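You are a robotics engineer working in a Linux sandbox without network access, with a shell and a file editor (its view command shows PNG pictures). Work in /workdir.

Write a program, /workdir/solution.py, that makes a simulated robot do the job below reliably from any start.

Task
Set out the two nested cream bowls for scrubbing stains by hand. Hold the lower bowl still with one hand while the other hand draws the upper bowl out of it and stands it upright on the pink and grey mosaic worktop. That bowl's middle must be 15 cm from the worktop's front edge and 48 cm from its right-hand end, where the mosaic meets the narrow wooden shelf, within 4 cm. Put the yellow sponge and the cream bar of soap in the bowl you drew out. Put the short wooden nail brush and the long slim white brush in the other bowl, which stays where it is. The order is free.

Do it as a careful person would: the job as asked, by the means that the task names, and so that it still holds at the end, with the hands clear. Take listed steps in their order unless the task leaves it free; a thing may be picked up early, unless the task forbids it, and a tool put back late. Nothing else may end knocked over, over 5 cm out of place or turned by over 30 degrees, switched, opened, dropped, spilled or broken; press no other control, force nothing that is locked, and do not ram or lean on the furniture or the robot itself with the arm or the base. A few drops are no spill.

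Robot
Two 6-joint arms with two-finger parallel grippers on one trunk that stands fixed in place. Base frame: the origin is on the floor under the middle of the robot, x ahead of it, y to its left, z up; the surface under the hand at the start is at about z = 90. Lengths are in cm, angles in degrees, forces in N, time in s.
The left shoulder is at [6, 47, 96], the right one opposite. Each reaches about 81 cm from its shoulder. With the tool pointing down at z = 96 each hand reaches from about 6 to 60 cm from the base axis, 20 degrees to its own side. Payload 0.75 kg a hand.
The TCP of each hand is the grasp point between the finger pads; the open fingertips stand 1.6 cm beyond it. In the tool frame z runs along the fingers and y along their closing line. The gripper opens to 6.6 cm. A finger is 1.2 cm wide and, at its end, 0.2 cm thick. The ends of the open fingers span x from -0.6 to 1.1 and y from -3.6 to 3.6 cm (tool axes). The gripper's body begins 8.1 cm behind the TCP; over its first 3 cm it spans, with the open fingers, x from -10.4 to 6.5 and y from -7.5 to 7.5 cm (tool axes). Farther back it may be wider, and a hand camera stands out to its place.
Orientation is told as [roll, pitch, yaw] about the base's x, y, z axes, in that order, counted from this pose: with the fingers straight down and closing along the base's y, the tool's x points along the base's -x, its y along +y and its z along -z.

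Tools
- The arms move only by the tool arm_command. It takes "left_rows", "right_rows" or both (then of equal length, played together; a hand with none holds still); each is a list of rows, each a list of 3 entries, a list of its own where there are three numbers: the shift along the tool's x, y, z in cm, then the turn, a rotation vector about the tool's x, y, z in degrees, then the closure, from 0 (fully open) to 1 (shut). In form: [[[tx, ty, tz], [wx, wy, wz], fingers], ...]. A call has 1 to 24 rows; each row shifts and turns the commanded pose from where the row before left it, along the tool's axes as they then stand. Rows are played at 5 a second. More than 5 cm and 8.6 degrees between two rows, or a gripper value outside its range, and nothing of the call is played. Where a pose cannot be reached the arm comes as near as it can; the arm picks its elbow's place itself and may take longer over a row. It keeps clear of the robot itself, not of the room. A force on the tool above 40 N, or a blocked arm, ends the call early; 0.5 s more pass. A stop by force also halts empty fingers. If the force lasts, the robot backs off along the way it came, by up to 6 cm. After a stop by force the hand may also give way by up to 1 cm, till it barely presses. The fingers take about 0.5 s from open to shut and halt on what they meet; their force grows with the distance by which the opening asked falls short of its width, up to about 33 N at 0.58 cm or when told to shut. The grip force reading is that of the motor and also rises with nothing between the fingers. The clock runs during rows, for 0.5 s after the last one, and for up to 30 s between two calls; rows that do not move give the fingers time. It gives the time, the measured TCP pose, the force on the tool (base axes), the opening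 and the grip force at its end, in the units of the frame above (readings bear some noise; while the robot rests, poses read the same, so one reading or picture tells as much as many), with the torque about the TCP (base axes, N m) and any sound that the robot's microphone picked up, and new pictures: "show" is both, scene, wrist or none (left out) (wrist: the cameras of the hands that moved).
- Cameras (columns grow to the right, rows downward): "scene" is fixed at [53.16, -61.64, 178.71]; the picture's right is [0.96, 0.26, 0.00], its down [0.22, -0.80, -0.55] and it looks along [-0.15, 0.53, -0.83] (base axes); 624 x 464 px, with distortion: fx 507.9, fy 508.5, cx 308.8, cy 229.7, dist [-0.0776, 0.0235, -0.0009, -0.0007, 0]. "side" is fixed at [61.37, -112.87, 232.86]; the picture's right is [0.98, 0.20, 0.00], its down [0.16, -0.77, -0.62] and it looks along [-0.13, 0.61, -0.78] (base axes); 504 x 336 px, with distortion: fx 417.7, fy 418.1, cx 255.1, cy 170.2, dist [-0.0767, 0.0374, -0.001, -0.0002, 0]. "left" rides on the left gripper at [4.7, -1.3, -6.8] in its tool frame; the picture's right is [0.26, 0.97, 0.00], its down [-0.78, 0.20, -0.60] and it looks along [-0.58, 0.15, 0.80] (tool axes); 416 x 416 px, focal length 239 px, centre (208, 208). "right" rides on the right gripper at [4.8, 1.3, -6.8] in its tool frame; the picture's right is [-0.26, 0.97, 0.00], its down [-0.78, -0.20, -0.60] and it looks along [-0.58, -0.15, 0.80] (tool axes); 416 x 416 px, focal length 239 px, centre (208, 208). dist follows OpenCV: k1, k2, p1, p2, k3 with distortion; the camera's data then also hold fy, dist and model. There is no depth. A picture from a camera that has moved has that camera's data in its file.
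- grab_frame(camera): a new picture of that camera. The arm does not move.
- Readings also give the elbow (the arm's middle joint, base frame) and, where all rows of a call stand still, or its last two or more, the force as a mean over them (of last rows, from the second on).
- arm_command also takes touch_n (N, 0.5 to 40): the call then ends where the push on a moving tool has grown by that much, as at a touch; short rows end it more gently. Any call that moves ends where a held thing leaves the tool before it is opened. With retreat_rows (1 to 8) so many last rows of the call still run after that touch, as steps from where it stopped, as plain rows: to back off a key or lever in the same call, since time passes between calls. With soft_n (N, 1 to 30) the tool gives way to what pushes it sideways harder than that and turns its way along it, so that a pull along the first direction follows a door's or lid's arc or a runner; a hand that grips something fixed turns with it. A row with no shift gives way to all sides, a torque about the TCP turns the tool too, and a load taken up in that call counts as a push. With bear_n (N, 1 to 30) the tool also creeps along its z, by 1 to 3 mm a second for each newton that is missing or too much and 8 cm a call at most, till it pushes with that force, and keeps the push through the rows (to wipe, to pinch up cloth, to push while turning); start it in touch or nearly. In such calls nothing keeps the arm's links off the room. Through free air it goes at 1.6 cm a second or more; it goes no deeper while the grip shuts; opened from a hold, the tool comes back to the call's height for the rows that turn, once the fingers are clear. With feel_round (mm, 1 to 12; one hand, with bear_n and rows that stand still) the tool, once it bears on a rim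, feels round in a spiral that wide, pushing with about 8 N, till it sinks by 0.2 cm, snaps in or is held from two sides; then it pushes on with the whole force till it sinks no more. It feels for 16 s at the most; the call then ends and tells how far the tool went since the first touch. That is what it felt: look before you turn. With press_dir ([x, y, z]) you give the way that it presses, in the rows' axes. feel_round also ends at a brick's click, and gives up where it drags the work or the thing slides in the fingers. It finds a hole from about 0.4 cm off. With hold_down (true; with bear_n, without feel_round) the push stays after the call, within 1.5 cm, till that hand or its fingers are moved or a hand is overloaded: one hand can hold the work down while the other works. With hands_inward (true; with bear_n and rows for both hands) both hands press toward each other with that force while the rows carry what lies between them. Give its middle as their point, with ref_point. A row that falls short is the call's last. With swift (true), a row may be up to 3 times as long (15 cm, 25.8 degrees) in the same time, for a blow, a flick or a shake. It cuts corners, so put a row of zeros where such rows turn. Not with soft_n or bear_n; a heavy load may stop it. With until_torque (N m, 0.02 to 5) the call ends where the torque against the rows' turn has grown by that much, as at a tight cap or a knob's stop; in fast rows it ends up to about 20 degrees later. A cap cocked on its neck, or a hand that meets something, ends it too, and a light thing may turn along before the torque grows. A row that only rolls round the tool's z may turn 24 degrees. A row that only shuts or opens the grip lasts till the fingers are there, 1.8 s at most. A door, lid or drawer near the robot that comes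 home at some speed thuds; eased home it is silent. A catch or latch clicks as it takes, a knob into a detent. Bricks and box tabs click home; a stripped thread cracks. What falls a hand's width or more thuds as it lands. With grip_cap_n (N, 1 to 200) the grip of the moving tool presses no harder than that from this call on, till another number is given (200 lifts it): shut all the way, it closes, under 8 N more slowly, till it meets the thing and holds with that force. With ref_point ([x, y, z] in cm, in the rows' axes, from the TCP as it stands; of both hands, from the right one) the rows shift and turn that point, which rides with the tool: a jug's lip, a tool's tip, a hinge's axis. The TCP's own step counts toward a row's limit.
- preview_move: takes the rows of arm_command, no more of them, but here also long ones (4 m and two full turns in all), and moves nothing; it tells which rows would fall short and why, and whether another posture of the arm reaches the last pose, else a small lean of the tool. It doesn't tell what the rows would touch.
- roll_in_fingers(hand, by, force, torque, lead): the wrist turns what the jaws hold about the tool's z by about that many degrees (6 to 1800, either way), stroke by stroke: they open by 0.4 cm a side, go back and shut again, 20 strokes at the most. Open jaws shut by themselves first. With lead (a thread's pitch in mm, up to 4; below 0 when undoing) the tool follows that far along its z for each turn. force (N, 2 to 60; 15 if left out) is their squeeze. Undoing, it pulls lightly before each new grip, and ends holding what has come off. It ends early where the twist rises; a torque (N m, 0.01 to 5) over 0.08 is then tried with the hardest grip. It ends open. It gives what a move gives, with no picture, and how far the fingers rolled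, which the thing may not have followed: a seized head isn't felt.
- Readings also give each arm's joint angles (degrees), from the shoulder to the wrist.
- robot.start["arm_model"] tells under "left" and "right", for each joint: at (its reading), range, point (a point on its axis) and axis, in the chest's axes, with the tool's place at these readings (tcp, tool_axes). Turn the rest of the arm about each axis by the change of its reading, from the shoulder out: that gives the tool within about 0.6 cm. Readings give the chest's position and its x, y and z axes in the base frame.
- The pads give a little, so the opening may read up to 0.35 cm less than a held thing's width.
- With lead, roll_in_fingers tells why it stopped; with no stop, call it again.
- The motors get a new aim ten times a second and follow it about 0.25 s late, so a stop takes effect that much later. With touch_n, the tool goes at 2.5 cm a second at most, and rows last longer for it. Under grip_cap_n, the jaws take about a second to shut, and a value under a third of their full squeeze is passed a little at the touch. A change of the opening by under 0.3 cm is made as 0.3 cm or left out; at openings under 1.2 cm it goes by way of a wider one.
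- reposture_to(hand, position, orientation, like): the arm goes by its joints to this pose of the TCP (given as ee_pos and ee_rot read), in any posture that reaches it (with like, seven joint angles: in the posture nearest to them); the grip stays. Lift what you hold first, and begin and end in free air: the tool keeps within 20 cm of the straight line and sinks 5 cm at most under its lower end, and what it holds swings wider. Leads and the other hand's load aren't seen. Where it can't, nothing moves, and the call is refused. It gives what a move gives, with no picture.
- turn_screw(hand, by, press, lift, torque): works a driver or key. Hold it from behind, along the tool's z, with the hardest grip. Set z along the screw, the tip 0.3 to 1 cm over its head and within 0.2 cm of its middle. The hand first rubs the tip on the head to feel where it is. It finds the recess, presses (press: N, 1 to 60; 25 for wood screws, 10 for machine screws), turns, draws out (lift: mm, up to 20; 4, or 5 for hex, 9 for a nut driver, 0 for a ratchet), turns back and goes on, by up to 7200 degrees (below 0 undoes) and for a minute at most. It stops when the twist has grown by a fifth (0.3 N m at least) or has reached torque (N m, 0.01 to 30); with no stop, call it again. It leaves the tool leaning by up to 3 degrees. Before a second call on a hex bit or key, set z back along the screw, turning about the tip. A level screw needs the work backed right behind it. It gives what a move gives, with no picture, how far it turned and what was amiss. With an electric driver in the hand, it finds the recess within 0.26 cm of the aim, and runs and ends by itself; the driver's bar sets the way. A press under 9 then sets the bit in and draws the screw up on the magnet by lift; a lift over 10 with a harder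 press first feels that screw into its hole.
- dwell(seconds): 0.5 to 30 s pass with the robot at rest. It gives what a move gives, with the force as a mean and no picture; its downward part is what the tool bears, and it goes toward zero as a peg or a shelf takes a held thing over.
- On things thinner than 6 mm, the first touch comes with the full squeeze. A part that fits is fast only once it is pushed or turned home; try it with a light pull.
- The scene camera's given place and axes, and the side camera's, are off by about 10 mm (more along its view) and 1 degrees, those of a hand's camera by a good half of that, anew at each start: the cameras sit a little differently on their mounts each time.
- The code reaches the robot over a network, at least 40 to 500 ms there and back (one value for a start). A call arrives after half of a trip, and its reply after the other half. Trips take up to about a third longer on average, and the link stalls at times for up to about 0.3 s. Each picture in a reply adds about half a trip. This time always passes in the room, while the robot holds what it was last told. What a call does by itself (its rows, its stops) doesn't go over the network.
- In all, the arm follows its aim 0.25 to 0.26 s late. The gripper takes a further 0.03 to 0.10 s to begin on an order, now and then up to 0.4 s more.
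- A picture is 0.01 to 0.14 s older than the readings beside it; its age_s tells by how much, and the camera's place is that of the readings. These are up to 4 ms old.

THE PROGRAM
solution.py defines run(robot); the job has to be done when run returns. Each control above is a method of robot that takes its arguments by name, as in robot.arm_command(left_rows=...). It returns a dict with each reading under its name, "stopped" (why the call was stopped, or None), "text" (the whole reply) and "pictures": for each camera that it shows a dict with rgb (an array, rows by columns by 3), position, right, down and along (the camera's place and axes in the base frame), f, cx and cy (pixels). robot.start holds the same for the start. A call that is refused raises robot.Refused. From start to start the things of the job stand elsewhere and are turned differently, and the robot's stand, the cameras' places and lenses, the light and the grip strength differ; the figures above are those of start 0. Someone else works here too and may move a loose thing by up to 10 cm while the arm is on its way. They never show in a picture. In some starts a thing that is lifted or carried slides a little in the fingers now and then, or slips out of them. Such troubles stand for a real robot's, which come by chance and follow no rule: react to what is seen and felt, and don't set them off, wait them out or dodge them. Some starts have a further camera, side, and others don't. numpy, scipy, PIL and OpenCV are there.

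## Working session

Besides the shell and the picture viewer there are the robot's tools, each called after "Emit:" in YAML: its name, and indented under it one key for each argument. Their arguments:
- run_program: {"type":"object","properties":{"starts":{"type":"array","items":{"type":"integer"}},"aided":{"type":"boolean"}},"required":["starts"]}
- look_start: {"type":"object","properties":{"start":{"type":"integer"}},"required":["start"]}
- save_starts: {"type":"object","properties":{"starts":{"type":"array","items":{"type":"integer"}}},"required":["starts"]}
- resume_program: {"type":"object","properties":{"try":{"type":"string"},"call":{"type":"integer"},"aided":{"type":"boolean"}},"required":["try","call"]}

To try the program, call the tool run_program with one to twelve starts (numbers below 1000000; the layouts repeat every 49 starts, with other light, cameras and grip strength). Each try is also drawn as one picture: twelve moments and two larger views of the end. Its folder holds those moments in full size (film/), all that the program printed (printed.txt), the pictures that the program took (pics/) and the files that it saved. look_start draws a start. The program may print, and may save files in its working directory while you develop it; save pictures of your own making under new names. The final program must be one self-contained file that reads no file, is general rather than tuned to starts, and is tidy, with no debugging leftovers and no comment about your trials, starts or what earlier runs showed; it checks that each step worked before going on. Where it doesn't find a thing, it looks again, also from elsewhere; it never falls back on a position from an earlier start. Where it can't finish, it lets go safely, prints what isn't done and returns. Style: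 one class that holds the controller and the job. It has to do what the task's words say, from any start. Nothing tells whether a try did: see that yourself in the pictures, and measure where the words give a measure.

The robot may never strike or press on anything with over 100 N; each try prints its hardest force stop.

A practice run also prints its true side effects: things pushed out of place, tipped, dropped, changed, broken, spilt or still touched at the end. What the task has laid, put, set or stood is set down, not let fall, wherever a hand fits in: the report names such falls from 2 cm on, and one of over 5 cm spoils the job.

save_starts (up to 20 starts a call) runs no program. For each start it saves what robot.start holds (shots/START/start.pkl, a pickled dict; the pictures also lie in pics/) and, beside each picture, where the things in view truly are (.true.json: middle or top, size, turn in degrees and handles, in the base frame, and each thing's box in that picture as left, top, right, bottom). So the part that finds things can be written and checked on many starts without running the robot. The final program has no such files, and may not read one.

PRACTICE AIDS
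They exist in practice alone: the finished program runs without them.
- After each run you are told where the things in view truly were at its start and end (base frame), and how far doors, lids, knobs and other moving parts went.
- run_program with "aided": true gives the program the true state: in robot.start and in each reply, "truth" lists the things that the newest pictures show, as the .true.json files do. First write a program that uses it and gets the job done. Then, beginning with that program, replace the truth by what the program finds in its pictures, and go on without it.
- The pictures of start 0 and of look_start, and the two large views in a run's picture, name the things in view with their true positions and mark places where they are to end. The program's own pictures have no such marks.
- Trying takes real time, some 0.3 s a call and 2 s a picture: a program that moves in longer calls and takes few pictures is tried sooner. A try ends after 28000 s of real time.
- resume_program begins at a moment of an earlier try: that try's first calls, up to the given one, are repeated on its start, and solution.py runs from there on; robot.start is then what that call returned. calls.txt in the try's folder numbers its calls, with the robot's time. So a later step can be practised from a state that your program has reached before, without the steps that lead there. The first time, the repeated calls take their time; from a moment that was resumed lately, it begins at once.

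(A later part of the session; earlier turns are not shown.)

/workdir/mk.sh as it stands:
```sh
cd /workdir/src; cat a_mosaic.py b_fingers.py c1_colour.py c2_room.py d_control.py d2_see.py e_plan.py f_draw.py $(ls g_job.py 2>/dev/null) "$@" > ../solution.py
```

```bash
cd /workdir && cat src/e_plan.py src/f_draw.py
```

```text
    # ------------------------------------------------------------ planning

    def room(self, points, without=()):
        """The least distance of the points from the things."""
        return min([distance(name, pose, points).min() for name, pose in self.things.items() if name not in without],
                   default=9.0)

    def safe_height(self):
        """At this height hands and loads pass over everything."""
        tops = [placed(SKINS[name], self.things[name])[:, 2].max() for name in self.holder]
        return max([RIM_HEIGHT + NEST * self.nested, *tops]) + 2

    def outlook(self, hand, place, axes):
        """The share of the hand camera's free view that the mosaic fills."""
        view = {'p': place + axes @ self.mount[hand]['p'], 'R': axes @ self.mount[hand]['R']}
        ground = on_plane(view, SIGHT_LINES)
        free = on_mosaic(ground)
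        for name in BOWLS:
            middle = self.things[name][0] + 5 * UP
            free &= np.linalg.norm(on_plane(view, SIGHT_LINES, middle[2]) - middle, axis=1) > RIM_RADIUS
        return free.mean()

    def effort(self, hand, place, axes):
        strain = self.strain(hand, place, axes)
        return strain ** 2 + 20 * max(0, strain - 0.75) ** 2

    def crowding(self, pose, width, without):
        """What it costs that a gripper comes near things or the worktop."""
        points = placed(gripper_points(width), pose)
        room = min(self.room(points, without), points[:, 2].min() + 0.7)
        return 4 * max(0, 0.9 - room) ** 2 + 30 * max(0, 0.25 - room)

    def way_out(self, hand, pose, width, name, held_at):
        """The cheapest straight way between a hand's pose and the safe height, with or without the thing that
        lies at held_at: its cost and its upper end."""
        place, axes = pose
        load = placed(SKINS[name], held_at)
        rise = self.safe_height() - min(load[:, 2].min(), placed(gripper_points(width), pose)[:, 2].min())
        ways = []
        for share in (0, 0.5, 1):
            shift = rise * (UP + share * (axes[:, 2] / axes[2, 2] - UP))
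            cost = self.effort(hand, place + shift, axes) / 2
            for part in (0.2, 0.45):
                cost += self.crowding((place + part * shift, axes), width, [name]) / 2
                cost += 4 * max(0, 0.4 - self.room(load + part * shift, [name]))
            ways.append((cost, (place + shift, axes)))
        return min(ways, key=lambda way: way[0])

    def grasps(self, hand, name):
        """Good ways to take a thing by its long sides."""
        size, (height, tip_height, openings, offsets, *_) = SIZES[name], GRIPS[name]
        found = []
        for flip, along, across, offset in product((0, 180), range(-60, 61, 10), (0, -8, 8, -16, 16, -24, 24), offsets):
            middle = np.array([offset, np.interp(offset, *HANDLE.T[:2]) * (name == 'white brush'), height])
            lean = np.array([along, across, 0.0])
            axes = attitude(lean, flip)
            lowest = tip_height + 0.5 * abs(axes[2, 0]) + size[1] / 2 * abs(axes[2, 1])
            bite = (height - lowest) / -axes[2, 2]
            pose = composed(self.things[name], (middle + bite * axes[:, 2], axes))
            cost = (along / 60) ** 2 + (across / 16) ** 2 + ((offset - offsets[0]) / 3) ** 2 + self.effort(hand, *pose)
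            if cost < 8:
                square = attitude(lean * [1, 0, 0], flip)
                found.append(Grasp(cost + 8 * max(0, 0.5 - self.outlook(hand, pose[0] + 4 * UP, pose[1])),
                                   pose, openings[0], (middle + bite * square[:, 2], square), None))
        for grasp in sorted(found, key=lambda grasp: grasp.cost)[:150]:
            extra, opening = min((self.crowding(grasp.pose, opening, [name]) + (openings[0] - opening) / 3, opening)
                                 for opening in openings)
            if grasp.cost + extra < 10:
                way_cost, above = self.way_out(hand, grasp.pose, opening, name, self.things[name])
                yield grasp._replace(cost=grasp.cost + extra + way_cost, opening=opening, above=above)

    def resting_height(self, name, points):
        """How far a thing's points have to rise to rest on the others or on the worktop."""
        floor = np.max([top(other, pose, points) for other, pose in self.things.items() if other != name], 0)
        return (floor - points[..., 2]).max(-1)

    def spots_in(self, bowl, name):
        """Poses in which a thing rests in a bowl, each with a cost that grows with its height and with its
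        distance from the middle."""
        pitches, sides = LAYINGS[name]
        spots = []
        for yaw, pitch, side in product(range(0, 360, 15), pitches, sides):
            axes = turn(UP * yaw) @ turn([0, pitch, 0])
            middle = axes[:, 2] * SIZES[name][2] / 2
            shifts = box_points(np.arange(-3, 3.1, 0.25), [side], [0]) @ turn(UP * yaw).T
            places = shifts + (self.things[bowl][0] - middle) * [1, 1, 0]
            heights = self.resting_height(name, places[:, None] + SKINS[name] @ axes.T)
            costs = heights + middle[2] + 0.2 * np.linalg.norm(shifts, axis=1)
            spots.append((costs.min(), (places[costs.argmin()] + UP * heights[costs.argmin()], axes)))
        least = min(cost for cost, _ in spots)
        weight = 4 if name == 'white brush' else 1
        return [(weight * ((cost - least) ** 2 + cost - least), pose) for cost, pose in spots if cost < least + 1.6]

    def spots_aside(self, name):
        """Free places on the worktop near where a thing was."""
        start, axes = self.things[name]
        spots = []
        for shift, yaw in product(box_points(*[np.arange(-15, 16, 3.0)] * 2, [0]), (0, -40, 40)):
            pose = start * [1, 1, 0] + shift, turn(UP * yaw) @ axes
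            points = placed(SKINS[name], pose)
            if (on_mosaic(points, -1).all() and self.room(points, [name]) > 2
                    and np.linalg.norm(points[:, :2] - GOAL[:2], axis=1).min() > RIM_RADIUS + 3):
                spots.append((np.linalg.norm(shift) / 10, pose))
        return spots

    def release(self, hand, name, grip, spots):
        """The best of the spots for a thing in which the hand has the pose grip."""
        width = GRIPS[name][5]
        found = []
        for cost, spot in spots:
            pose = composed(spot, grip)
            found.append(Release(cost + self.effort(hand, *pose), pose, width, spot, None))
        found = sorted(found, key=lambda option: option.cost)[:40]
        found = sorted((option._replace(cost=option.cost + self.crowding(option.pose, width, [name])
                                        + 4 * max(0, 0.4 - self.outlook(hand, option.pose[0] + 8 * UP, option.pose[1])))
                        for option in found), key=lambda option: option.cost)[:6]
        ways = [self.way_out(hand, option.pose, width, name, option.spot) for option in found]
        return min((option._replace(cost=option.cost + cost, above=above) for option, (cost, above) in zip(found, ways)),
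                   key=lambda option: option.cost)

    def choose_grasp(self, hand, name, spots):
        """The grasp with which a thing is best taken and laid on one of the spots."""
        grasps, tried = [], set()
        for grasp in sorted(self.grasps(hand, name), key=lambda grasp: grasp.cost):
            key = tuple(np.r_[grasp.grip[0][0], grasp.grip[1].ravel()].round(1))
            if key not in tried and len(tried) < 16:
                tried.add(key)
                grasps.append(grasp._replace(cost=grasp.cost + self.release(hand, name, grasp.grip, spots).cost))
        return min(grasps, key=lambda grasp: grasp.cost, default=None)

    # ------------------------------------------------------------ the bowls

    def rim_grasps(self, goal):
        """Ways for the left hand to take the upper bowl by its wall and stand it at the goal."""
        bowl = self.things['upper bowl'][0]
        facing = self.facing('left', bowl)
        for side, tilt, sweep, flip in product(range(-60, 61, 10), (14, 18, 22), range(-36, 37, 12), (-90, 90)):
            out = heading(facing + 180 + side)
            axes = attitude(-out * tilt, facing + 180 + side + flip) @ turn([0, sweep, 0])
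            tip = 7.2 * out + 5.9 * UP + axes[:, 2] * (0.95 - 0.5 * abs(axes[2, 0])) / -axes[2, 2]
            cost = (sweep / 25) ** 2 + ((tilt - 14) / 6) ** 2 + self.effort('left', bowl + tip, axes)
            if cost < 8:
                cost += self.effort('left', bowl + tip + 6 * UP, axes) + self.effort('left', goal + tip + 9 * UP, axes)
                cost += 8 * max(0, 0.45 - self.outlook('left', bowl + tip, axes))
                cost += self.crowding((bowl + tip, axes), 2.6, BOWLS if self.nested else ['upper bowl'])
                yield Grasp(cost, (bowl + tip, axes), 2.6, (tip, axes), (bowl + tip - 5 * axes[:, 2], axes))

    def holds(self):
        """Ways for the right hand to hold the lower bowl's rim: their cost, the outward direction and the tool's axes."""
        bowl = self.things['lower bowl'][0]
        for azimuth, flip in product(range(-170, -49, 10), (-90, 90)):
            out = heading(azimuth)
            axes = attitude(-out * HOLD_TILT, azimuth + flip)
            place = bowl + RIM_RADIUS * out + RIM_HEIGHT * UP
            cost = self.effort('right', place, axes) + self.effort('right', place - 5 * axes[:, 2], axes)
            yield cost + 8 * max(0, 0.45 - self.outlook('right', place, axes)), out, axes

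    def choose_draw(self, goal):
        """The left hand's grasp and the right hand's hold, as far apart as is comfortable."""
        options = []
        for grasp in sorted(self.rim_grasps(goal), key=lambda grasp: grasp.cost)[:25]:
            left = cKDTree(placed(gripper_points(grasp.opening), grasp.pose))
            for cost, out, axes in sorted(self.holds(), key=lambda hold: hold[0])[:8]:
                place = self.things['lower bowl'][0] + RIM_RADIUS * out + RIM_HEIGHT * UP
                gap = left.query(placed(gripper_points(2.0), (place, axes))[::3])[0].min()
                cost += grasp.cost + 2 * (1 + out @ unit(grasp.grip[0] * [1, 1, 0])) + max(0, 7 - gap) ** 2 / 2
                options.append((cost, grasp, out, axes))
        if not options:
            raise Trouble('the bowls are out of reach')
        return min(options, key=lambda option: option[0])[1:]

    def at_rim(self, hold, radius, height):
        """The right hand's pose with its inner fingertip this far from the lower bowl's middle, at this height."""
        out, axes = hold
        across = axes[:, 1] * np.sign(axes[:, 1] @ out)
        return self.things['lower bowl'][0] + radius * out + height * UP + across * self.width('right') / 2, axes

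    def inner_tip(self, hold):
        """The radius and the height of the right hand's inner fingertip."""
        place, axes = self.pose('right')
        tip = place - self.at_rim((hold[0], axes), 0, 0)[0]
        return tip @ hold[0], tip[2]

    def on_rim(self, hold):
        return 6.62 < self.inner_tip(hold)[1] < 6.9

    def press_on_rim(self, hold):
        """Rest the right hand's inner fingertip on the lower bowl's rim, which is felt by its height."""
        radius = 7.32
        for _ in range(5):
            if self.inner_tip(hold)[1] < 7.1:
                self.shift('right', 0.7 * UP, rest=1)
            self.settle('right', *self.at_rim(hold, radius, 7.3), 0.07)
            for height in (7.0, 6.8, 6.6, 6.5):
                self.nudge('right', *self.at_rim(hold, radius, height), rest=1)
                if height < 6.7 and self.inner_tip(hold)[1] > height + 0.17:
                    break
            if self.on_rim(hold):
                return True
            reached, height = self.inner_tip(hold)
            radius = reached + (0.17 if height > RIM_HEIGHT else -0.22)
        return False

    def hold_lower_bowl(self, hold):
        """Slide the upper bowl aside in its play, which uncovers the lower bowl's rim, and press on that."""
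        self.load['right'] = 'lower bowl'
        self.set_fingers('right', 1.4)
        self.move('right', self.at_rim(hold, 11, 13))
        if not self.watch_bowl('right', 'lower bowl'):
            return False
        if not (self.settle('right', *self.at_rim(hold, 8.7, 8.2), 0.3) and self.watch_bowl('right', 'lower bowl')):
            return False
        self.settle('right', *self.at_rim(hold, 7.7, 7.55))
        self.settle('right', *self.at_rim(hold, 6.7, 7.5), 0.1, step=0.4)
        self.things['upper bowl'] = self.things['lower bowl'][0] + NEST * UP - 0.4 * hold[0], np.eye(3)
        self.settle('right', *self.at_rim(hold, 7.35, 7.45))
        return self.watch_bowl('right', 'lower bowl', 0.1) and self.press_on_rim(hold)

    def grip_upper_bowl(self, grasp):
        """Take the upper bowl's wall deep between the left hand's fingers."""
        def back(by):
            tip, axes = grasp.grip
            return self.things['upper bowl'][0] + tip - by * axes[:, 2], axes

        self.move('left', back(7), width=grasp.opening)
        lower = self.things['lower bowl']
        if not (self.settle('left', *back(3.2), 0.3) and self.watch_bowl('left', 'upper bowl')):
            return False
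        if self.load['right']:
            self.things['lower bowl'] = lower
        if not (self.settle('left', *back(1.0), 0.2) and self.settle('left', *back(0), 0.1)):
            return False
        self.set_fingers('left', 0, rest=4, grip_cap_n=200)
        return 0.15 < self.width('left') < 0.7

    def tip_upper_bowl(self, hold, angle, rise):
        """Tilt the upper bowl about the far side of the lower one's rim, so that the near side lifts off it."""
        pivot = self.things['lower bowl'][0] - 7.3 * hold[0] + RIM_HEIGHT * UP
        (place, axes), swing = self.pose('left'), turn(np.cross(hold[0], UP) * angle)
        self.nudge('left', pivot + swing @ (place - pivot) + rise * UP, swing @ axes, step=0.4, rest=1)

    def pinch_lower_bowl(self, hold):
        """Ease the upper bowl up till the right hand's inner finger fits in, and take the lower rim between the
        fingers. If that fails, the upper bowl is let down again."""
        self.look('right')
        if not (self.on_rim(hold) or self.watch_bowl('right', 'lower bowl', 0.1) and self.press_on_rim(hold)):
            return False
        start = self.pose('left')
        for angle, rise in ((12, 1.3), (0, 0.7), (0, 0.7)):
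            self.tip_upper_bowl(hold, angle, rise)
            if self.width('left') < 0.15:
                return False
            lag = self.lag('right') * [1, 1, 0]
            path = [self.at_rim(hold, *at) for at in ((self.inner_tip(hold)[0], 7.05), (6.8, 7.05), (6.55, 6.6))]
            self.move('right', *[(place - lag, axes) for place, axes in path], step=0.4, rest=1)
            self.settle('right', *self.at_rim(hold, 6.52, 6.55), 0.17)
            if self.inner_tip(hold)[1] < 6.72:
                self.set_fingers('right', 0, rest=4, grip_cap_n=6)
                if 0.3 < self.width('right') < 1.2:
                    return True
                self.set_fingers('right', 1.4)
            self.settle('right', *self.at_rim(hold, 7.3, 7.4), 0.2)
        self.withdraw('right', 3)
        self.move('left', start, step=0.4)
        return False

    def choose_goal(self):
        """The place for the upper bowl: near the goal, with room for the fingers at the things around it."""
        others = [placed(SKINS[name], pose) for name, pose in self.things.items()
                  if 'upper bowl' not in (name, self.holder.get(name))]
        places = GOAL + box_points(*[np.arange(-12, 12.1, 0.4)] * 2, [0])
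        places = places[on_mosaic(places, -5)]
        room = cKDTree(np.vstack(others)[:, :2]).query(places[:, :2])[0] - RIM_RADIUS
        off = np.linalg.norm(places - GOAL, axis=1)
        cost = off ** 2 / 4 + 3 * np.maximum(off - 1.8, 0) + np.maximum(5.5 - room, 0) ** 2 / 2 + 1000 * (room < 0.2)
        return places[cost.argmin()]

    def carry_bowl(self, grasp):
        """Lift the upper bowl clear and stand it at the goal. The hand tilts against the bowl's droop."""
        tip, axes = grasp.grip
        against = np.cross(UP, unit(tip * [1, 1, 0]))

        def over(place, height, droop=5.0):
            return place * [1, 1, 0] + tip + height * UP, turn(against * droop) @ axes

        start = self.things['upper bowl'][0]
        height = RIM_HEIGHT + 2.2 if self.nested else 4.5
        self.load['left'], self.grip['left'] = 'upper bowl', over(np.zeros(3), 0)
        if not (self.move('left', over(start, height), step=0.4) and self.holding('left')):
            self.lower('left', start + tip)
            return
        self.nested = False
        views = self.fixed_views()
        for name in ('sponge', 'soap'):
            if name in self.things and name not in self.holder:
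                self.recognise(name, views, self.things[name][0])
        goal = self.choose_goal()
        self.move('left', over(goal, height), over(goal, 4), step=1.5)
        if self.holding('left'):
            self.look('left')
            if self.settle('left', *over(goal, 1.5), 0.3, step=0.8):
                self.settle('left', *over(goal, 0, 2.5), 0.15, step=0.4)

    def move_upper_bowl(self):
        """One attempt to bring the upper bowl to the goal, with the lower one held while they are nested."""
        goal = self.choose_goal()
        if self.nested:
            grasp, *hold = self.choose_draw(goal)
            taken = self.hold_lower_bowl(hold) and self.grip_upper_bowl(grasp) and self.pinch_lower_bowl(hold)
        else:
            grasp = min(self.rim_grasps(goal), key=lambda option: option.cost)
            taken = self.grip_upper_bowl(grasp)
        if taken:
            self.carry_bowl(grasp)
        for hand, width in (('left', grasp.opening), ('right', 1.6)):
            if self.width(hand) < FULL_WIDTH - 1:
                self.let_go(hand, width)
                self.withdraw(hand, 4)
```

```bash
cd /workdir && cat src/g_job.py src/x_dev.py; cat summ3.py dv.sh ed.py
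```

```text
    # ------------------------------------------------------------ the loose things

    def take(self, hand, name, spots):
        """Pick a thing up in a way that suits the spots. False if it has moved or got away."""
        grasp = self.choose_grasp(hand, name, spots)
        if grasp is None:
            raise Trouble(f'there is no way to take the {name}')
        planned = inverse(self.things[name])
        at, above = composed(planned, grasp.pose), composed(planned, grasp.above)

        def approach(length):
            return composed(self.things[name], between(at, above, length))

        place, axes = grasp.above
        aside = place + 3 * unit(axes[:, 0] * [1, 1, 0]) * (self.strain(hand, place + 3 * axes[:, 0], axes) < 0.8)
        self.move(hand, (aside, axes))
        if not self.watch(hand, name):
            return False
        self.move(hand, composed(self.things[name], above), approach(4), width=grasp.opening, step=1.5)
        if not (self.settle(hand, *approach(3.5), 0.3) and self.watch(hand, name)):
            return False
        if not (self.settle(hand, *approach(2.8), 0.15) and self.settle(hand, *approach(0), 0.2, step=0.7)):
            return False
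        self.set_fingers(hand, 0, rest=5, grip_cap_n=GRIPS[name][4])
        self.load[hand] = name
        if self.holding(hand):
            way = approach(2), composed(self.things[name], above)
            self.grip[hand] = grasp.grip
            self.move(hand, *way, step=1.2)
        if self.holding(hand):
            return True
        self.let_go(hand, grasp.opening)
        return False

    def lay(self, hand, name, spots, bowl):
        """Set the thing in the hand down on the best of the spots, unless it gets away."""
        release = self.release(hand, name, self.grip[hand], spots())
        self.move(hand, release.above, step=2)
        if bowl and self.holding(hand):
            if not (self.watch_bowl(hand, bowl) or any(
                    self.recognise(bowl, views, self.things[bowl][0]) for views in self.sightings())):
                raise Trouble(f'the {bowl} was not found')
            release = self.release(hand, name, self.grip[hand], spots())
            self.move(hand, release.above, step=2)
        if self.holding(hand):
            self.move(hand, between(release.pose, release.above, 3.6), step=1.2)
            self.settle(hand, *between(release.pose, release.above, 2.8), 0.2, step=0.7)
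            self.lower(hand, between(release.pose, release.above, -0.2)[0])
        self.let_go(hand, release.opening)
        self.move(hand, release.above, step=1.2)

    def bring(self, name, bowl=None):
        """One attempt to put a thing into a bowl, or else out of the way."""
        def spots():
            return self.spots_in(bowl, name) if bowl else self.spots_aside(name)

        hand = ERRANDS[name][0]
        if self.take(hand, name, spots()):
            self.lay(hand, name, spots, bowl)
        self.review(name)

    # ------------------------------------------------------------ the job

    def undone(self):
        """The things that are not yet where they belong."""
        stands = not self.nested and np.linalg.norm(self.things.get('upper bowl', [-GOAL])[0] - GOAL) < 3.2
        return ['upper bowl'] * (not stands) + [name for name in ERRANDS if name not in self.holder]

    def attempt(self, name):
        if name in self.lost:
            self.lost.remove(name)
            self.review()
        elif name in ERRANDS:
            self.bring(name, ERRANDS[name][1])
        elif np.linalg.norm(self.choose_goal() - GOAL) > 2.8:
            loose = [name for name in SIZES if name in self.things and name not in self.holder]
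            self.bring(min(loose, key=lambda name: distance(name, self.things[name], GOAL)))
        else:
            self.move_upper_bowl()
            self.review(name)

    def free_hands(self):
        """Set down what the hands hold, and take them clear."""
        for hand in HANDS:
            if self.grip[hand]:
                self.lower(hand, self.pose(hand)[0] - UP * placed(SKINS[self.load[hand]], self.things[self.load[hand]])[:, 2].min())
            if self.load[hand]:
                self.let_go(hand, min(self.width(hand) + 1.5, FULL_WIDTH))
                self.withdraw(hand, 3)
            self.park(hand)

    def work(self):
        self.set_up()
        self.survey()
        attempts = dict.fromkeys(['upper bowl', *ERRANDS], 0)
        while True:
            names = [name for name in self.undone()[:1 if self.nested else None] if attempts[name] < ATTEMPTS]
            if not names:
                return
            attempts[names[0]] += 1
            try:
                self.attempt(names[0])
            except Trouble as trouble:
                print(f'{trouble}; looking again')
                attempts[names[0]] += 1
                self.free_hands()
                self.review()

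    def run(self):
        try:
            self.work()
        except (Trouble, self.robot.Refused) as trouble:
            print(f'Giving up: {trouble}')
        if self.aim:
            self.free_hands()
        for name in self.undone():
            print(f'Not done: the {name} is not ' + (f'in the {ERRANDS[name][1]}' if name in ERRANDS else 'in its place'))


import pickle
np.set_printoptions(precision=2,suppress=True,linewidth=220)
class Tap:
    """Development only: records every reply."""
    def __init__(s,robot): s.r=robot; s.start=robot.start; s.Refused=robot.Refused; s.log=[('start',{},robot.start)]
    def __getattr__(s,n):
        def f(**k):
            r=getattr(s.r,n)(**k); s.log.append((n,k,r)); return r
        return f
TN={'sponge':('sponge',90),'soap':('soap bar',90),'nail brush':('nail brush',0),'white brush':('stain brush',90)}
def truth(j):
    T=getattr(j,'T',{}); j.T=T
    for _,_,r in j.robot.log[getattr(j,'Tn',0):]:
        L=r.get('truth',[])
        for t in L:
            if t['name']=='mosaic worktop' and 'o' not in T: T['o']=np.array([t['top'][0]-26,t['top'][1]-34,90])
        B=[t for t in L if t['name']=='cereal bowl']
        for t in B: T['lower bowl' if (t['centre']-T['o'])[2]<3.9 and (t['centre']-T['o'])[1]<41 else 'upper bowl']=(t['centre']-T['o'],0,t['tilt'])
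        for n,(tn,dy) in TN.items():
            for t in L:
                if t['name']==tn: T[n]=(t['centre']-T['o'],t.get('yaw',0)+dy,t.get('tilt',0))
    j.Tn=len(j.robot.log); return T
def mid(j,n):
    p,A=j.things[n]; return p+A@[.8,0,1.4] if n=='sponge' else p+A[:,2]*(3.4 if n in BOWLS else SIZES[n][2]/2)
def cmp(j,n):
    T=truth(j)
    if n not in T or n not in j.things: return '%s %s'%(n,j.things[n][0] if n in j.things else None)
    c,y,t=T[n]; A=j.things[n][1]; per=360 if n=='white brush' else 180
    if n in BOWLS: return '%s true %s t%d err %s lean %s'%(n[:5],c,t,mid(j,n)-c,np.degrees(A[:2,2]).round(1))
    return '%s true %s t%d err %s %.0f'%(n,c,t,(mid(j,n)-c)@turn(UP*y),(np.degrees(np.arctan2(A[1,0],A[0,0]))-y+per/2)%per-per/2)
OUT=[]
def say(j,*a): OUT.append(' '.join(map(str,(len(j.robot.log)-1,'%.0fs'%j.reply['clock'],*a))))
def hand(j,h): return '%s %s lag %s w %.2f'%(h[0],j.pose(h)[0],j.lag(h),j.width(h))
def trace(j,name):
    old=getattr(j,name)
    def f(*a,**k):
        r=old(*a,**k); names=[x for x in a if isinstance(x,str)]
        hs=[x for x in names if x in HANDS] or (HANDS if name.endswith(('_bowl','_rim')) else [])
        ns=[x for x in names if x in SHAPES]
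        if name=='let_go': ns=[]
        if name.endswith('_bowl') and not ns or name=='find_bowls': ns=BOWLS
        if name=='review': ns=list(j.things); hs=[]
        say(j,name,*names,r if isinstance(r,(bool,np.bool_)) else '',*[hand(j,h) for h in hs],*['\n      '+cmp(j,n) for n in ns]); return r
    setattr(j,name,f)
_fl=fit_lying
def fit_lying(views,kind,*a,**k):
    r=_fl(views,kind,*a,**k)
    OUT.append('      f %s n%d %.2f'%(kind[:5],len(views),r[2]))
    return r
_se=search
def search(views,kind,*a,**k):
    r=_se(views,kind,*a,**k); OUT.append('      s %s %.2f'%(kind[:5],r[0])); return r
def run(robot):
    j=Job(Tap(robot))
    for n in 'hold_lower_bowl grip_upper_bowl tip_upper_bowl pinch_lower_bowl carry_bowl review let_go watch watch_bowl take lay has_filled'.split(): trace(j,n)
    hf=j.has_filled
    def has_filled(b,v):
        c=abs(j.inside(b,v)-j.insides[b])/[[0.12],[0.1],[0.22]]; OUT.append('      filled %s'%np.mean(np.any(c>1,axis=1),axis=1).round(3)); return hf(b,v)
    j.has_filled=has_filled
    try: go(j)
    except Exception:
        import traceback; OUT.append(''.join(l for l in traceback.format_exc().splitlines(True) if not l.startswith('    ') and ', in f' not in l)); print(OUT[-1][-150:])
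    finally:
        S=['STOP %d %s %s'%(i,r.get('stopped'),[l[-70:] for l in r['text'].split('\n') if 'out of reach' in l]) for i,(n,k,r) in enumerate(j.robot.log) if r.get('stopped') or 'out of reach' in r.get('text','')]
        OUT.extend(S[:4]+['%d stops'%len(S)])
        pickle.dump(j.robot.log,open('log.pkl','wb')); open('dev.txt','w').write('\n'.join(OUT)+'\n')
def go(j): j.run()
"""summ3.py RUN...: short summary of dev logs"""
import sys,re,glob
for r in sys.argv[1:]:
  for d in sorted(glob.glob(f'runs/{r}*'),key=lambda d:int(d.split('start')[1])):
    try: T=open(d+'/dev.txt').read()
    except Exception: print(d,'no log'); continue
    L=T.split('\n'); bad=[' '.join(l.split()[:1]+l.split()[2:6]) for l in L if re.match(r'\d+ \d+s',l) and ' False' in l]
    fin={}
    for l in L:
        m=re.match(r' +(lower|upper|sponge|soap|nail brush|white brush) true \[(.*?)\] t(\d+)',l)
        if m: fin[m.group(1)]=([float(x) for x in m.group(2).split()],int(m.group(3)))
    import numpy as np
    def rel(n,b):
        if n not in fin or b not in fin: return n[:5]+' ?'
        d=np.array(fin[n][0])-fin[b][0]; return '%s r%.1f z%.1f t%d'%(n[:5],np.hypot(*d[:2]),fin[n][0][2],fin[n][1])
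    print(d[5:],'reviews',T.count(' review'),'goal %.1f'%np.hypot(*(np.array(fin['upper'][0][:2])-[15,48])) if 'upper' in fin else '',*[rel(*a) for a in(('soap','upper'),('sponge','upper'),('nail brush','lower'),('white brush','lower'))],L[-2],'TRACEBACK' if 'Traceback' in T else '',sep=' | ')
    if bad: print('    ',bad[:12])
# dv.sh RUN [from-pattern]
awk -v p="$2" 'p==""||$0~p{on=1} on' runs/$1/dev.txt | tr -s ' ' | sed -z 's/ \n / | /g; s/\n / | /g; s/lean \[0. 0.\]//g; s/ -\?0\. \]/]/g' | cut -c1-${3:-230}
def sub(f,a,b,n=1):
    s=open('/workdir/src/'+f).read(); assert s.count(a)==n,(f,a,s.count(a)); open('/workdir/src/'+f,'w').write(s.replace(a,b))
def method(f,name,new):
    """Replace a method or function by name."""
    import re
    s=open('/workdir/src/'+f).read(); m=re.search(r'^( *)def %s\(.*?(?=^\1(?:def |# ---|@|class |[A-Z])|\Z)'%name,s,re.S|re.M); assert m,name
    tail=m.group(0)[len(m.group(0).rstrip('\n')):]
    open('/workdir/src/'+f,'w').write(s[:m.start()]+(new.strip('\n')+tail if new.strip() else '')+s[m.end():])
```

```bash
cd /workdir && sh mk.sh x_dev.py && python -c "import solution" && echo ok
```

```text
ok
```

Emit:
run_program:
  starts: [2,3,7,14,27,28]
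  aided: true

```text
start 2: the program ran to its end; ended at 455 s after 364 calls; force stops 0; side effects: none; picture: runs/019_start2/film.png
truly, at the start (base frame, cm): cereal bowl middle [43.1, -1.0, 93.4], turned -90.0 degrees; cereal bowl middle [43.1, -1.0, 95.9], turned -108.0 degrees; mosaic worktop top [54.0, 4.0, 90.0], turned -90.0 degrees; nail brush middle [52.0, -27.3, 91.7], turned -164.0 degrees; stain brush middle [32.7, -21.4, 91.3], turned 171.0 degrees; sponge middle [56.0, 16.5, 91.4]; soap bar middle [52.4, 34.3, 91.0], turned -71.0 degrees
truly, at the end (base frame, cm): cereal bowl middle [41.7, 1.7, 93.4], turned -93.0 degrees; cereal bowl middle [42.7, 19.9, 93.4], turned -112.0 degrees; mosaic worktop top [54.0, 4.0, 90.0], turned -90.0 degrees; nail brush middle [41.2, 2.1, 93.6], turned -120.0 degrees; stain brush middle [43.1, 4.1, 96.1], turned -163.0 degrees; sponge middle [42.9, 19.8, 95.2]; soap bar middle [42.7, 19.7, 92.8], turned -90.0 degrees; soap box lid middle [70.5, -41.2, 90.4], turned -90.0 degrees
truly, parts that move: tap lever turns from 0 (shut) to 90 (open) degrees: 0 at the start, 0 to 0 on the way, 0 at the end; tap spout turns from 0 (shut) to 40 (open) degrees: 0 at the start, 0 to 0 on the way, 0 at the end
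there is no way to take the white brush; looking again
there is no way to take the white brush; looking again
there is no way to take the white brush; looking again
Not done: the white brush is not in the lower bowl

start 3: the program ran to its end; ended at 304 s after 229 calls; force stops 0; side effects: none; picture: runs/019_start3/film.png
truly, at the start (base frame, cm): cereal bowl middle [43.6, -1.0, 93.4], turned -90.0 degrees; cereal bowl middle [43.6, -1.0, 95.9], turned -108.0 degrees; mosaic worktop top [54.0, 4.0, 90.0], turned -90.0 degrees; nail brush middle [46.3, -14.1, 91.7], turned 1.0 degrees; stain brush middle [43.4, -23.1, 91.3], turned 78.0 degrees; sponge middle [56.0, 16.5, 91.4]; soap bar middle [42.1, 32.7, 91.0], turned 122.0 degrees
truly, at the end (base frame, cm): cereal bowl middle [43.6, -0.2, 93.4], turned -92.0 degrees; cereal bowl middle [41.2, 18.2, 93.4], turned -111.0 degrees; mosaic worktop top [54.0, 4.0, 90.0], turned -90.0 degrees; nail brush middle [43.9, -0.6, 93.6], turned 44.0 degrees; stain brush middle [45.1, 1.8, 96.2], turned 104.0 degrees; sponge middle [41.0, 17.6, 95.2]; soap bar middle [41.2, 18.4, 92.8], turned 30.0 degrees; soap box lid middle [70.5, -41.2, 90.4], turned -90.0 degrees
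truly, parts that move: tap lever turns from 0 (shut) to 90 (open) degrees: 0 at the start, 0 to 0 on the way, 0 at the end; tap spout turns from 0 (shut) to 40 (open) degrees: 0 at the start, 0 to 0 on the way, 0 at the end
there is no way to take the white brush; looking again
there is no way to take the white brush; looking again
there is no way to take the white brush; looking again
Not done: the white brush is not in the lower bowl

start 7: the program ran to its end; ended at 272 s after 196 calls; force stops 0; side effects: none; picture: runs/019_start7/film.png
truly, at the start (base frame, cm): cereal bowl middle [41.7, -6.0, 93.4], turned -90.0 degrees; cereal bowl middle [41.7, -6.0, 95.9], turned -108.0 degrees; mosaic worktop top [54.0, -1.0, 90.0], turned -90.0 degrees; nail brush middle [45.2, -28.5, 91.7], turned -178.0 degrees; stain brush middle [31.2, -24.8, 91.3], turned -179.0 degrees; sponge middle [56.0, 11.5, 91.4]; soap bar middle [37.9, 27.8, 91.0], turned 21.0 degrees
truly, at the end (base frame, cm): cereal bowl middle [41.9, -5.5, 93.4], turned -89.0 degrees; cereal bowl middle [42.0, 13.1, 93.4], turned -106.0 degrees; mosaic worktop top [54.0, -1.0, 90.0], turned -90.0 degrees; nail brush middle [42.1, -6.0, 93.6], turned -137.0 degrees; stain brush middle [44.4, -4.0, 96.1], turned 70.0 degrees; sponge middle [42.3, 12.9, 95.3]; soap bar middle [42.2, 13.0, 92.8], turned 32.0 degrees; soap box lid middle [70.5, -46.2, 90.4], turned -90.0 degrees
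truly, parts that move: tap spout turns from 0 (shut) to 40 (open) degrees: 0 at the start, 0 to 0 on the way, 0 at the end

start 14: the program ran to its end; ended at 571 s after 543 calls; force stops 0; side effects: none; picture: runs/019_start14/film.png
truly, at the start (base frame, cm): cereal bowl middle [48.3, 4.0, 93.4], turned -90.0 degrees; cereal bowl middle [48.3, 4.0, 95.9], turned -108.0 degrees; mosaic worktop top [59.0, 9.0, 90.0], turned -90.0 degrees; nail brush middle [57.6, -9.8, 91.7], turned 166.0 degrees; stain brush middle [46.8, -22.4, 91.3], turned 89.0 degrees; sponge middle [61.0, 21.5, 91.4]; soap bar middle [48.0, 40.9, 91.0], turned 96.0 degrees
truly, at the end (base frame, cm): cereal bowl middle [48.9, 4.0, 93.4], turned -82.0 degrees; cereal bowl middle [48.9, 4.3, 95.9], turned -102.0 degrees; mosaic worktop top [59.0, 9.0, 90.0], turned -90.0 degrees; nail brush middle [57.6, -9.8, 91.7], turned 166.0 degrees; stain brush middle [46.8, -22.4, 91.3], turned 89.0 degrees; sponge middle [61.0, 21.5, 91.4]; soap bar middle [48.0, 40.9, 91.0], turned 96.0 degrees
truly, parts that move: washer start button slides from 0 (shut) to 2 (open) mm: -0 at the start, -0 to -0 on the way, -0 at the end
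Not done: the upper bowl is not in its place
Not done: the soap is not in the upper bowl
Not done: the sponge is not in the upper bowl
Not done: the nail brush is not in the lower bowl
Not done: the white brush is not in the lower bowl

start 27: the program ran to its end; ended at 565 s after 311 calls; force stops 0; side effects: none; picture: runs/019_start27/film.png
truly, at the start (base frame, cm): cereal bowl middle [42.9, -1.0, 93.4], turned -90.0 degrees; cereal bowl middle [42.9, -1.0, 95.9], turned -108.0 degrees; mosaic worktop top [54.0, 4.0, 90.0], turned -90.0 degrees; nail brush middle [55.9, -2.6, 91.7], turned -94.0 degrees; stain brush middle [54.7, -24.2, 91.3], turned -39.0 degrees; sponge middle [56.0, 16.5, 91.4]; soap bar middle [35.3, 33.2, 91.0], turned 65.0 degrees
truly, at the end (base frame, cm): cereal bowl middle [43.0, -0.6, 93.4], turned -95.0 degrees; cereal bowl middle [40.9, 18.4, 93.4], turned -112.0 degrees; mosaic worktop top [54.0, 4.0, 90.0], turned -90.0 degrees; nail brush middle [42.6, -0.8, 93.5], turned -160.0 degrees; stain brush middle [42.8, -2.2, 96.7], turned -15.0 degrees; sponge middle [40.9, 18.4, 95.2]; soap bar middle [40.9, 18.4, 92.8], turned 29.0 degrees; soap box lid middle [70.5, -41.2, 90.4], turned -90.0 degrees
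truly, parts that move: tap lever turns from 0 (shut) to 90 (open) degrees: 0 at the start, 0 to 0 on the way, 0 at the end; tap spout turns from 0 (shut) to 40 (open) degrees: 0 at the start, 0 to 0 on the way, 0 at the end
there is no way to take the white brush; looking again
Not done: the white brush is not in the lower bowl

start 28: the program ran to its end; ended at 312 s after 223 calls; force stops 0; side effects: none; picture: runs/019_start28/film.png
truly, at the start (base frame, cm): cereal bowl middle [44.0, -11.0, 93.4], turned -90.0 degrees; cereal bowl middle [44.0, -11.0, 95.9], turned -108.0 degrees; mosaic worktop top [54.0, -6.0, 90.0], turned -90.0 degrees; nail brush middle [58.3, -28.6, 91.7], turned -3.0 degrees; stain brush middle [31.9, -32.7, 91.3], turned 18.0 degrees; sponge middle [56.0, 6.5, 91.4]; soap bar middle [50.8, 21.8, 91.0], turned -82.0 degrees
truly, at the end (base frame, cm): cereal bowl middle [44.0, -10.7, 93.4], turned -90.0 degrees; cereal bowl middle [41.6, 8.3, 93.4], turned -110.0 degrees; mosaic worktop top [54.0, -6.0, 90.0], turned -90.0 degrees; nail brush middle [43.8, -11.2, 93.5], turned -1.0 degrees; stain brush middle [44.2, -12.3, 96.2], turned -2.0 degrees; sponge middle [40.6, 8.2, 95.1]; soap bar middle [42.0, 8.1, 92.8], turned -150.0 degrees; soap box lid middle [70.5, -51.2, 90.4], turned -90.0 degrees
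truly, parts that move: tap lever turns from 0 (shut) to 90 (open) degrees: 0 at the start, 0 to 0 on the way, 0 at the end; tap spout turns from 0 (shut) to 40 (open) degrees: 0 at the start, 0 to 0 on the way, 0 at the end
```

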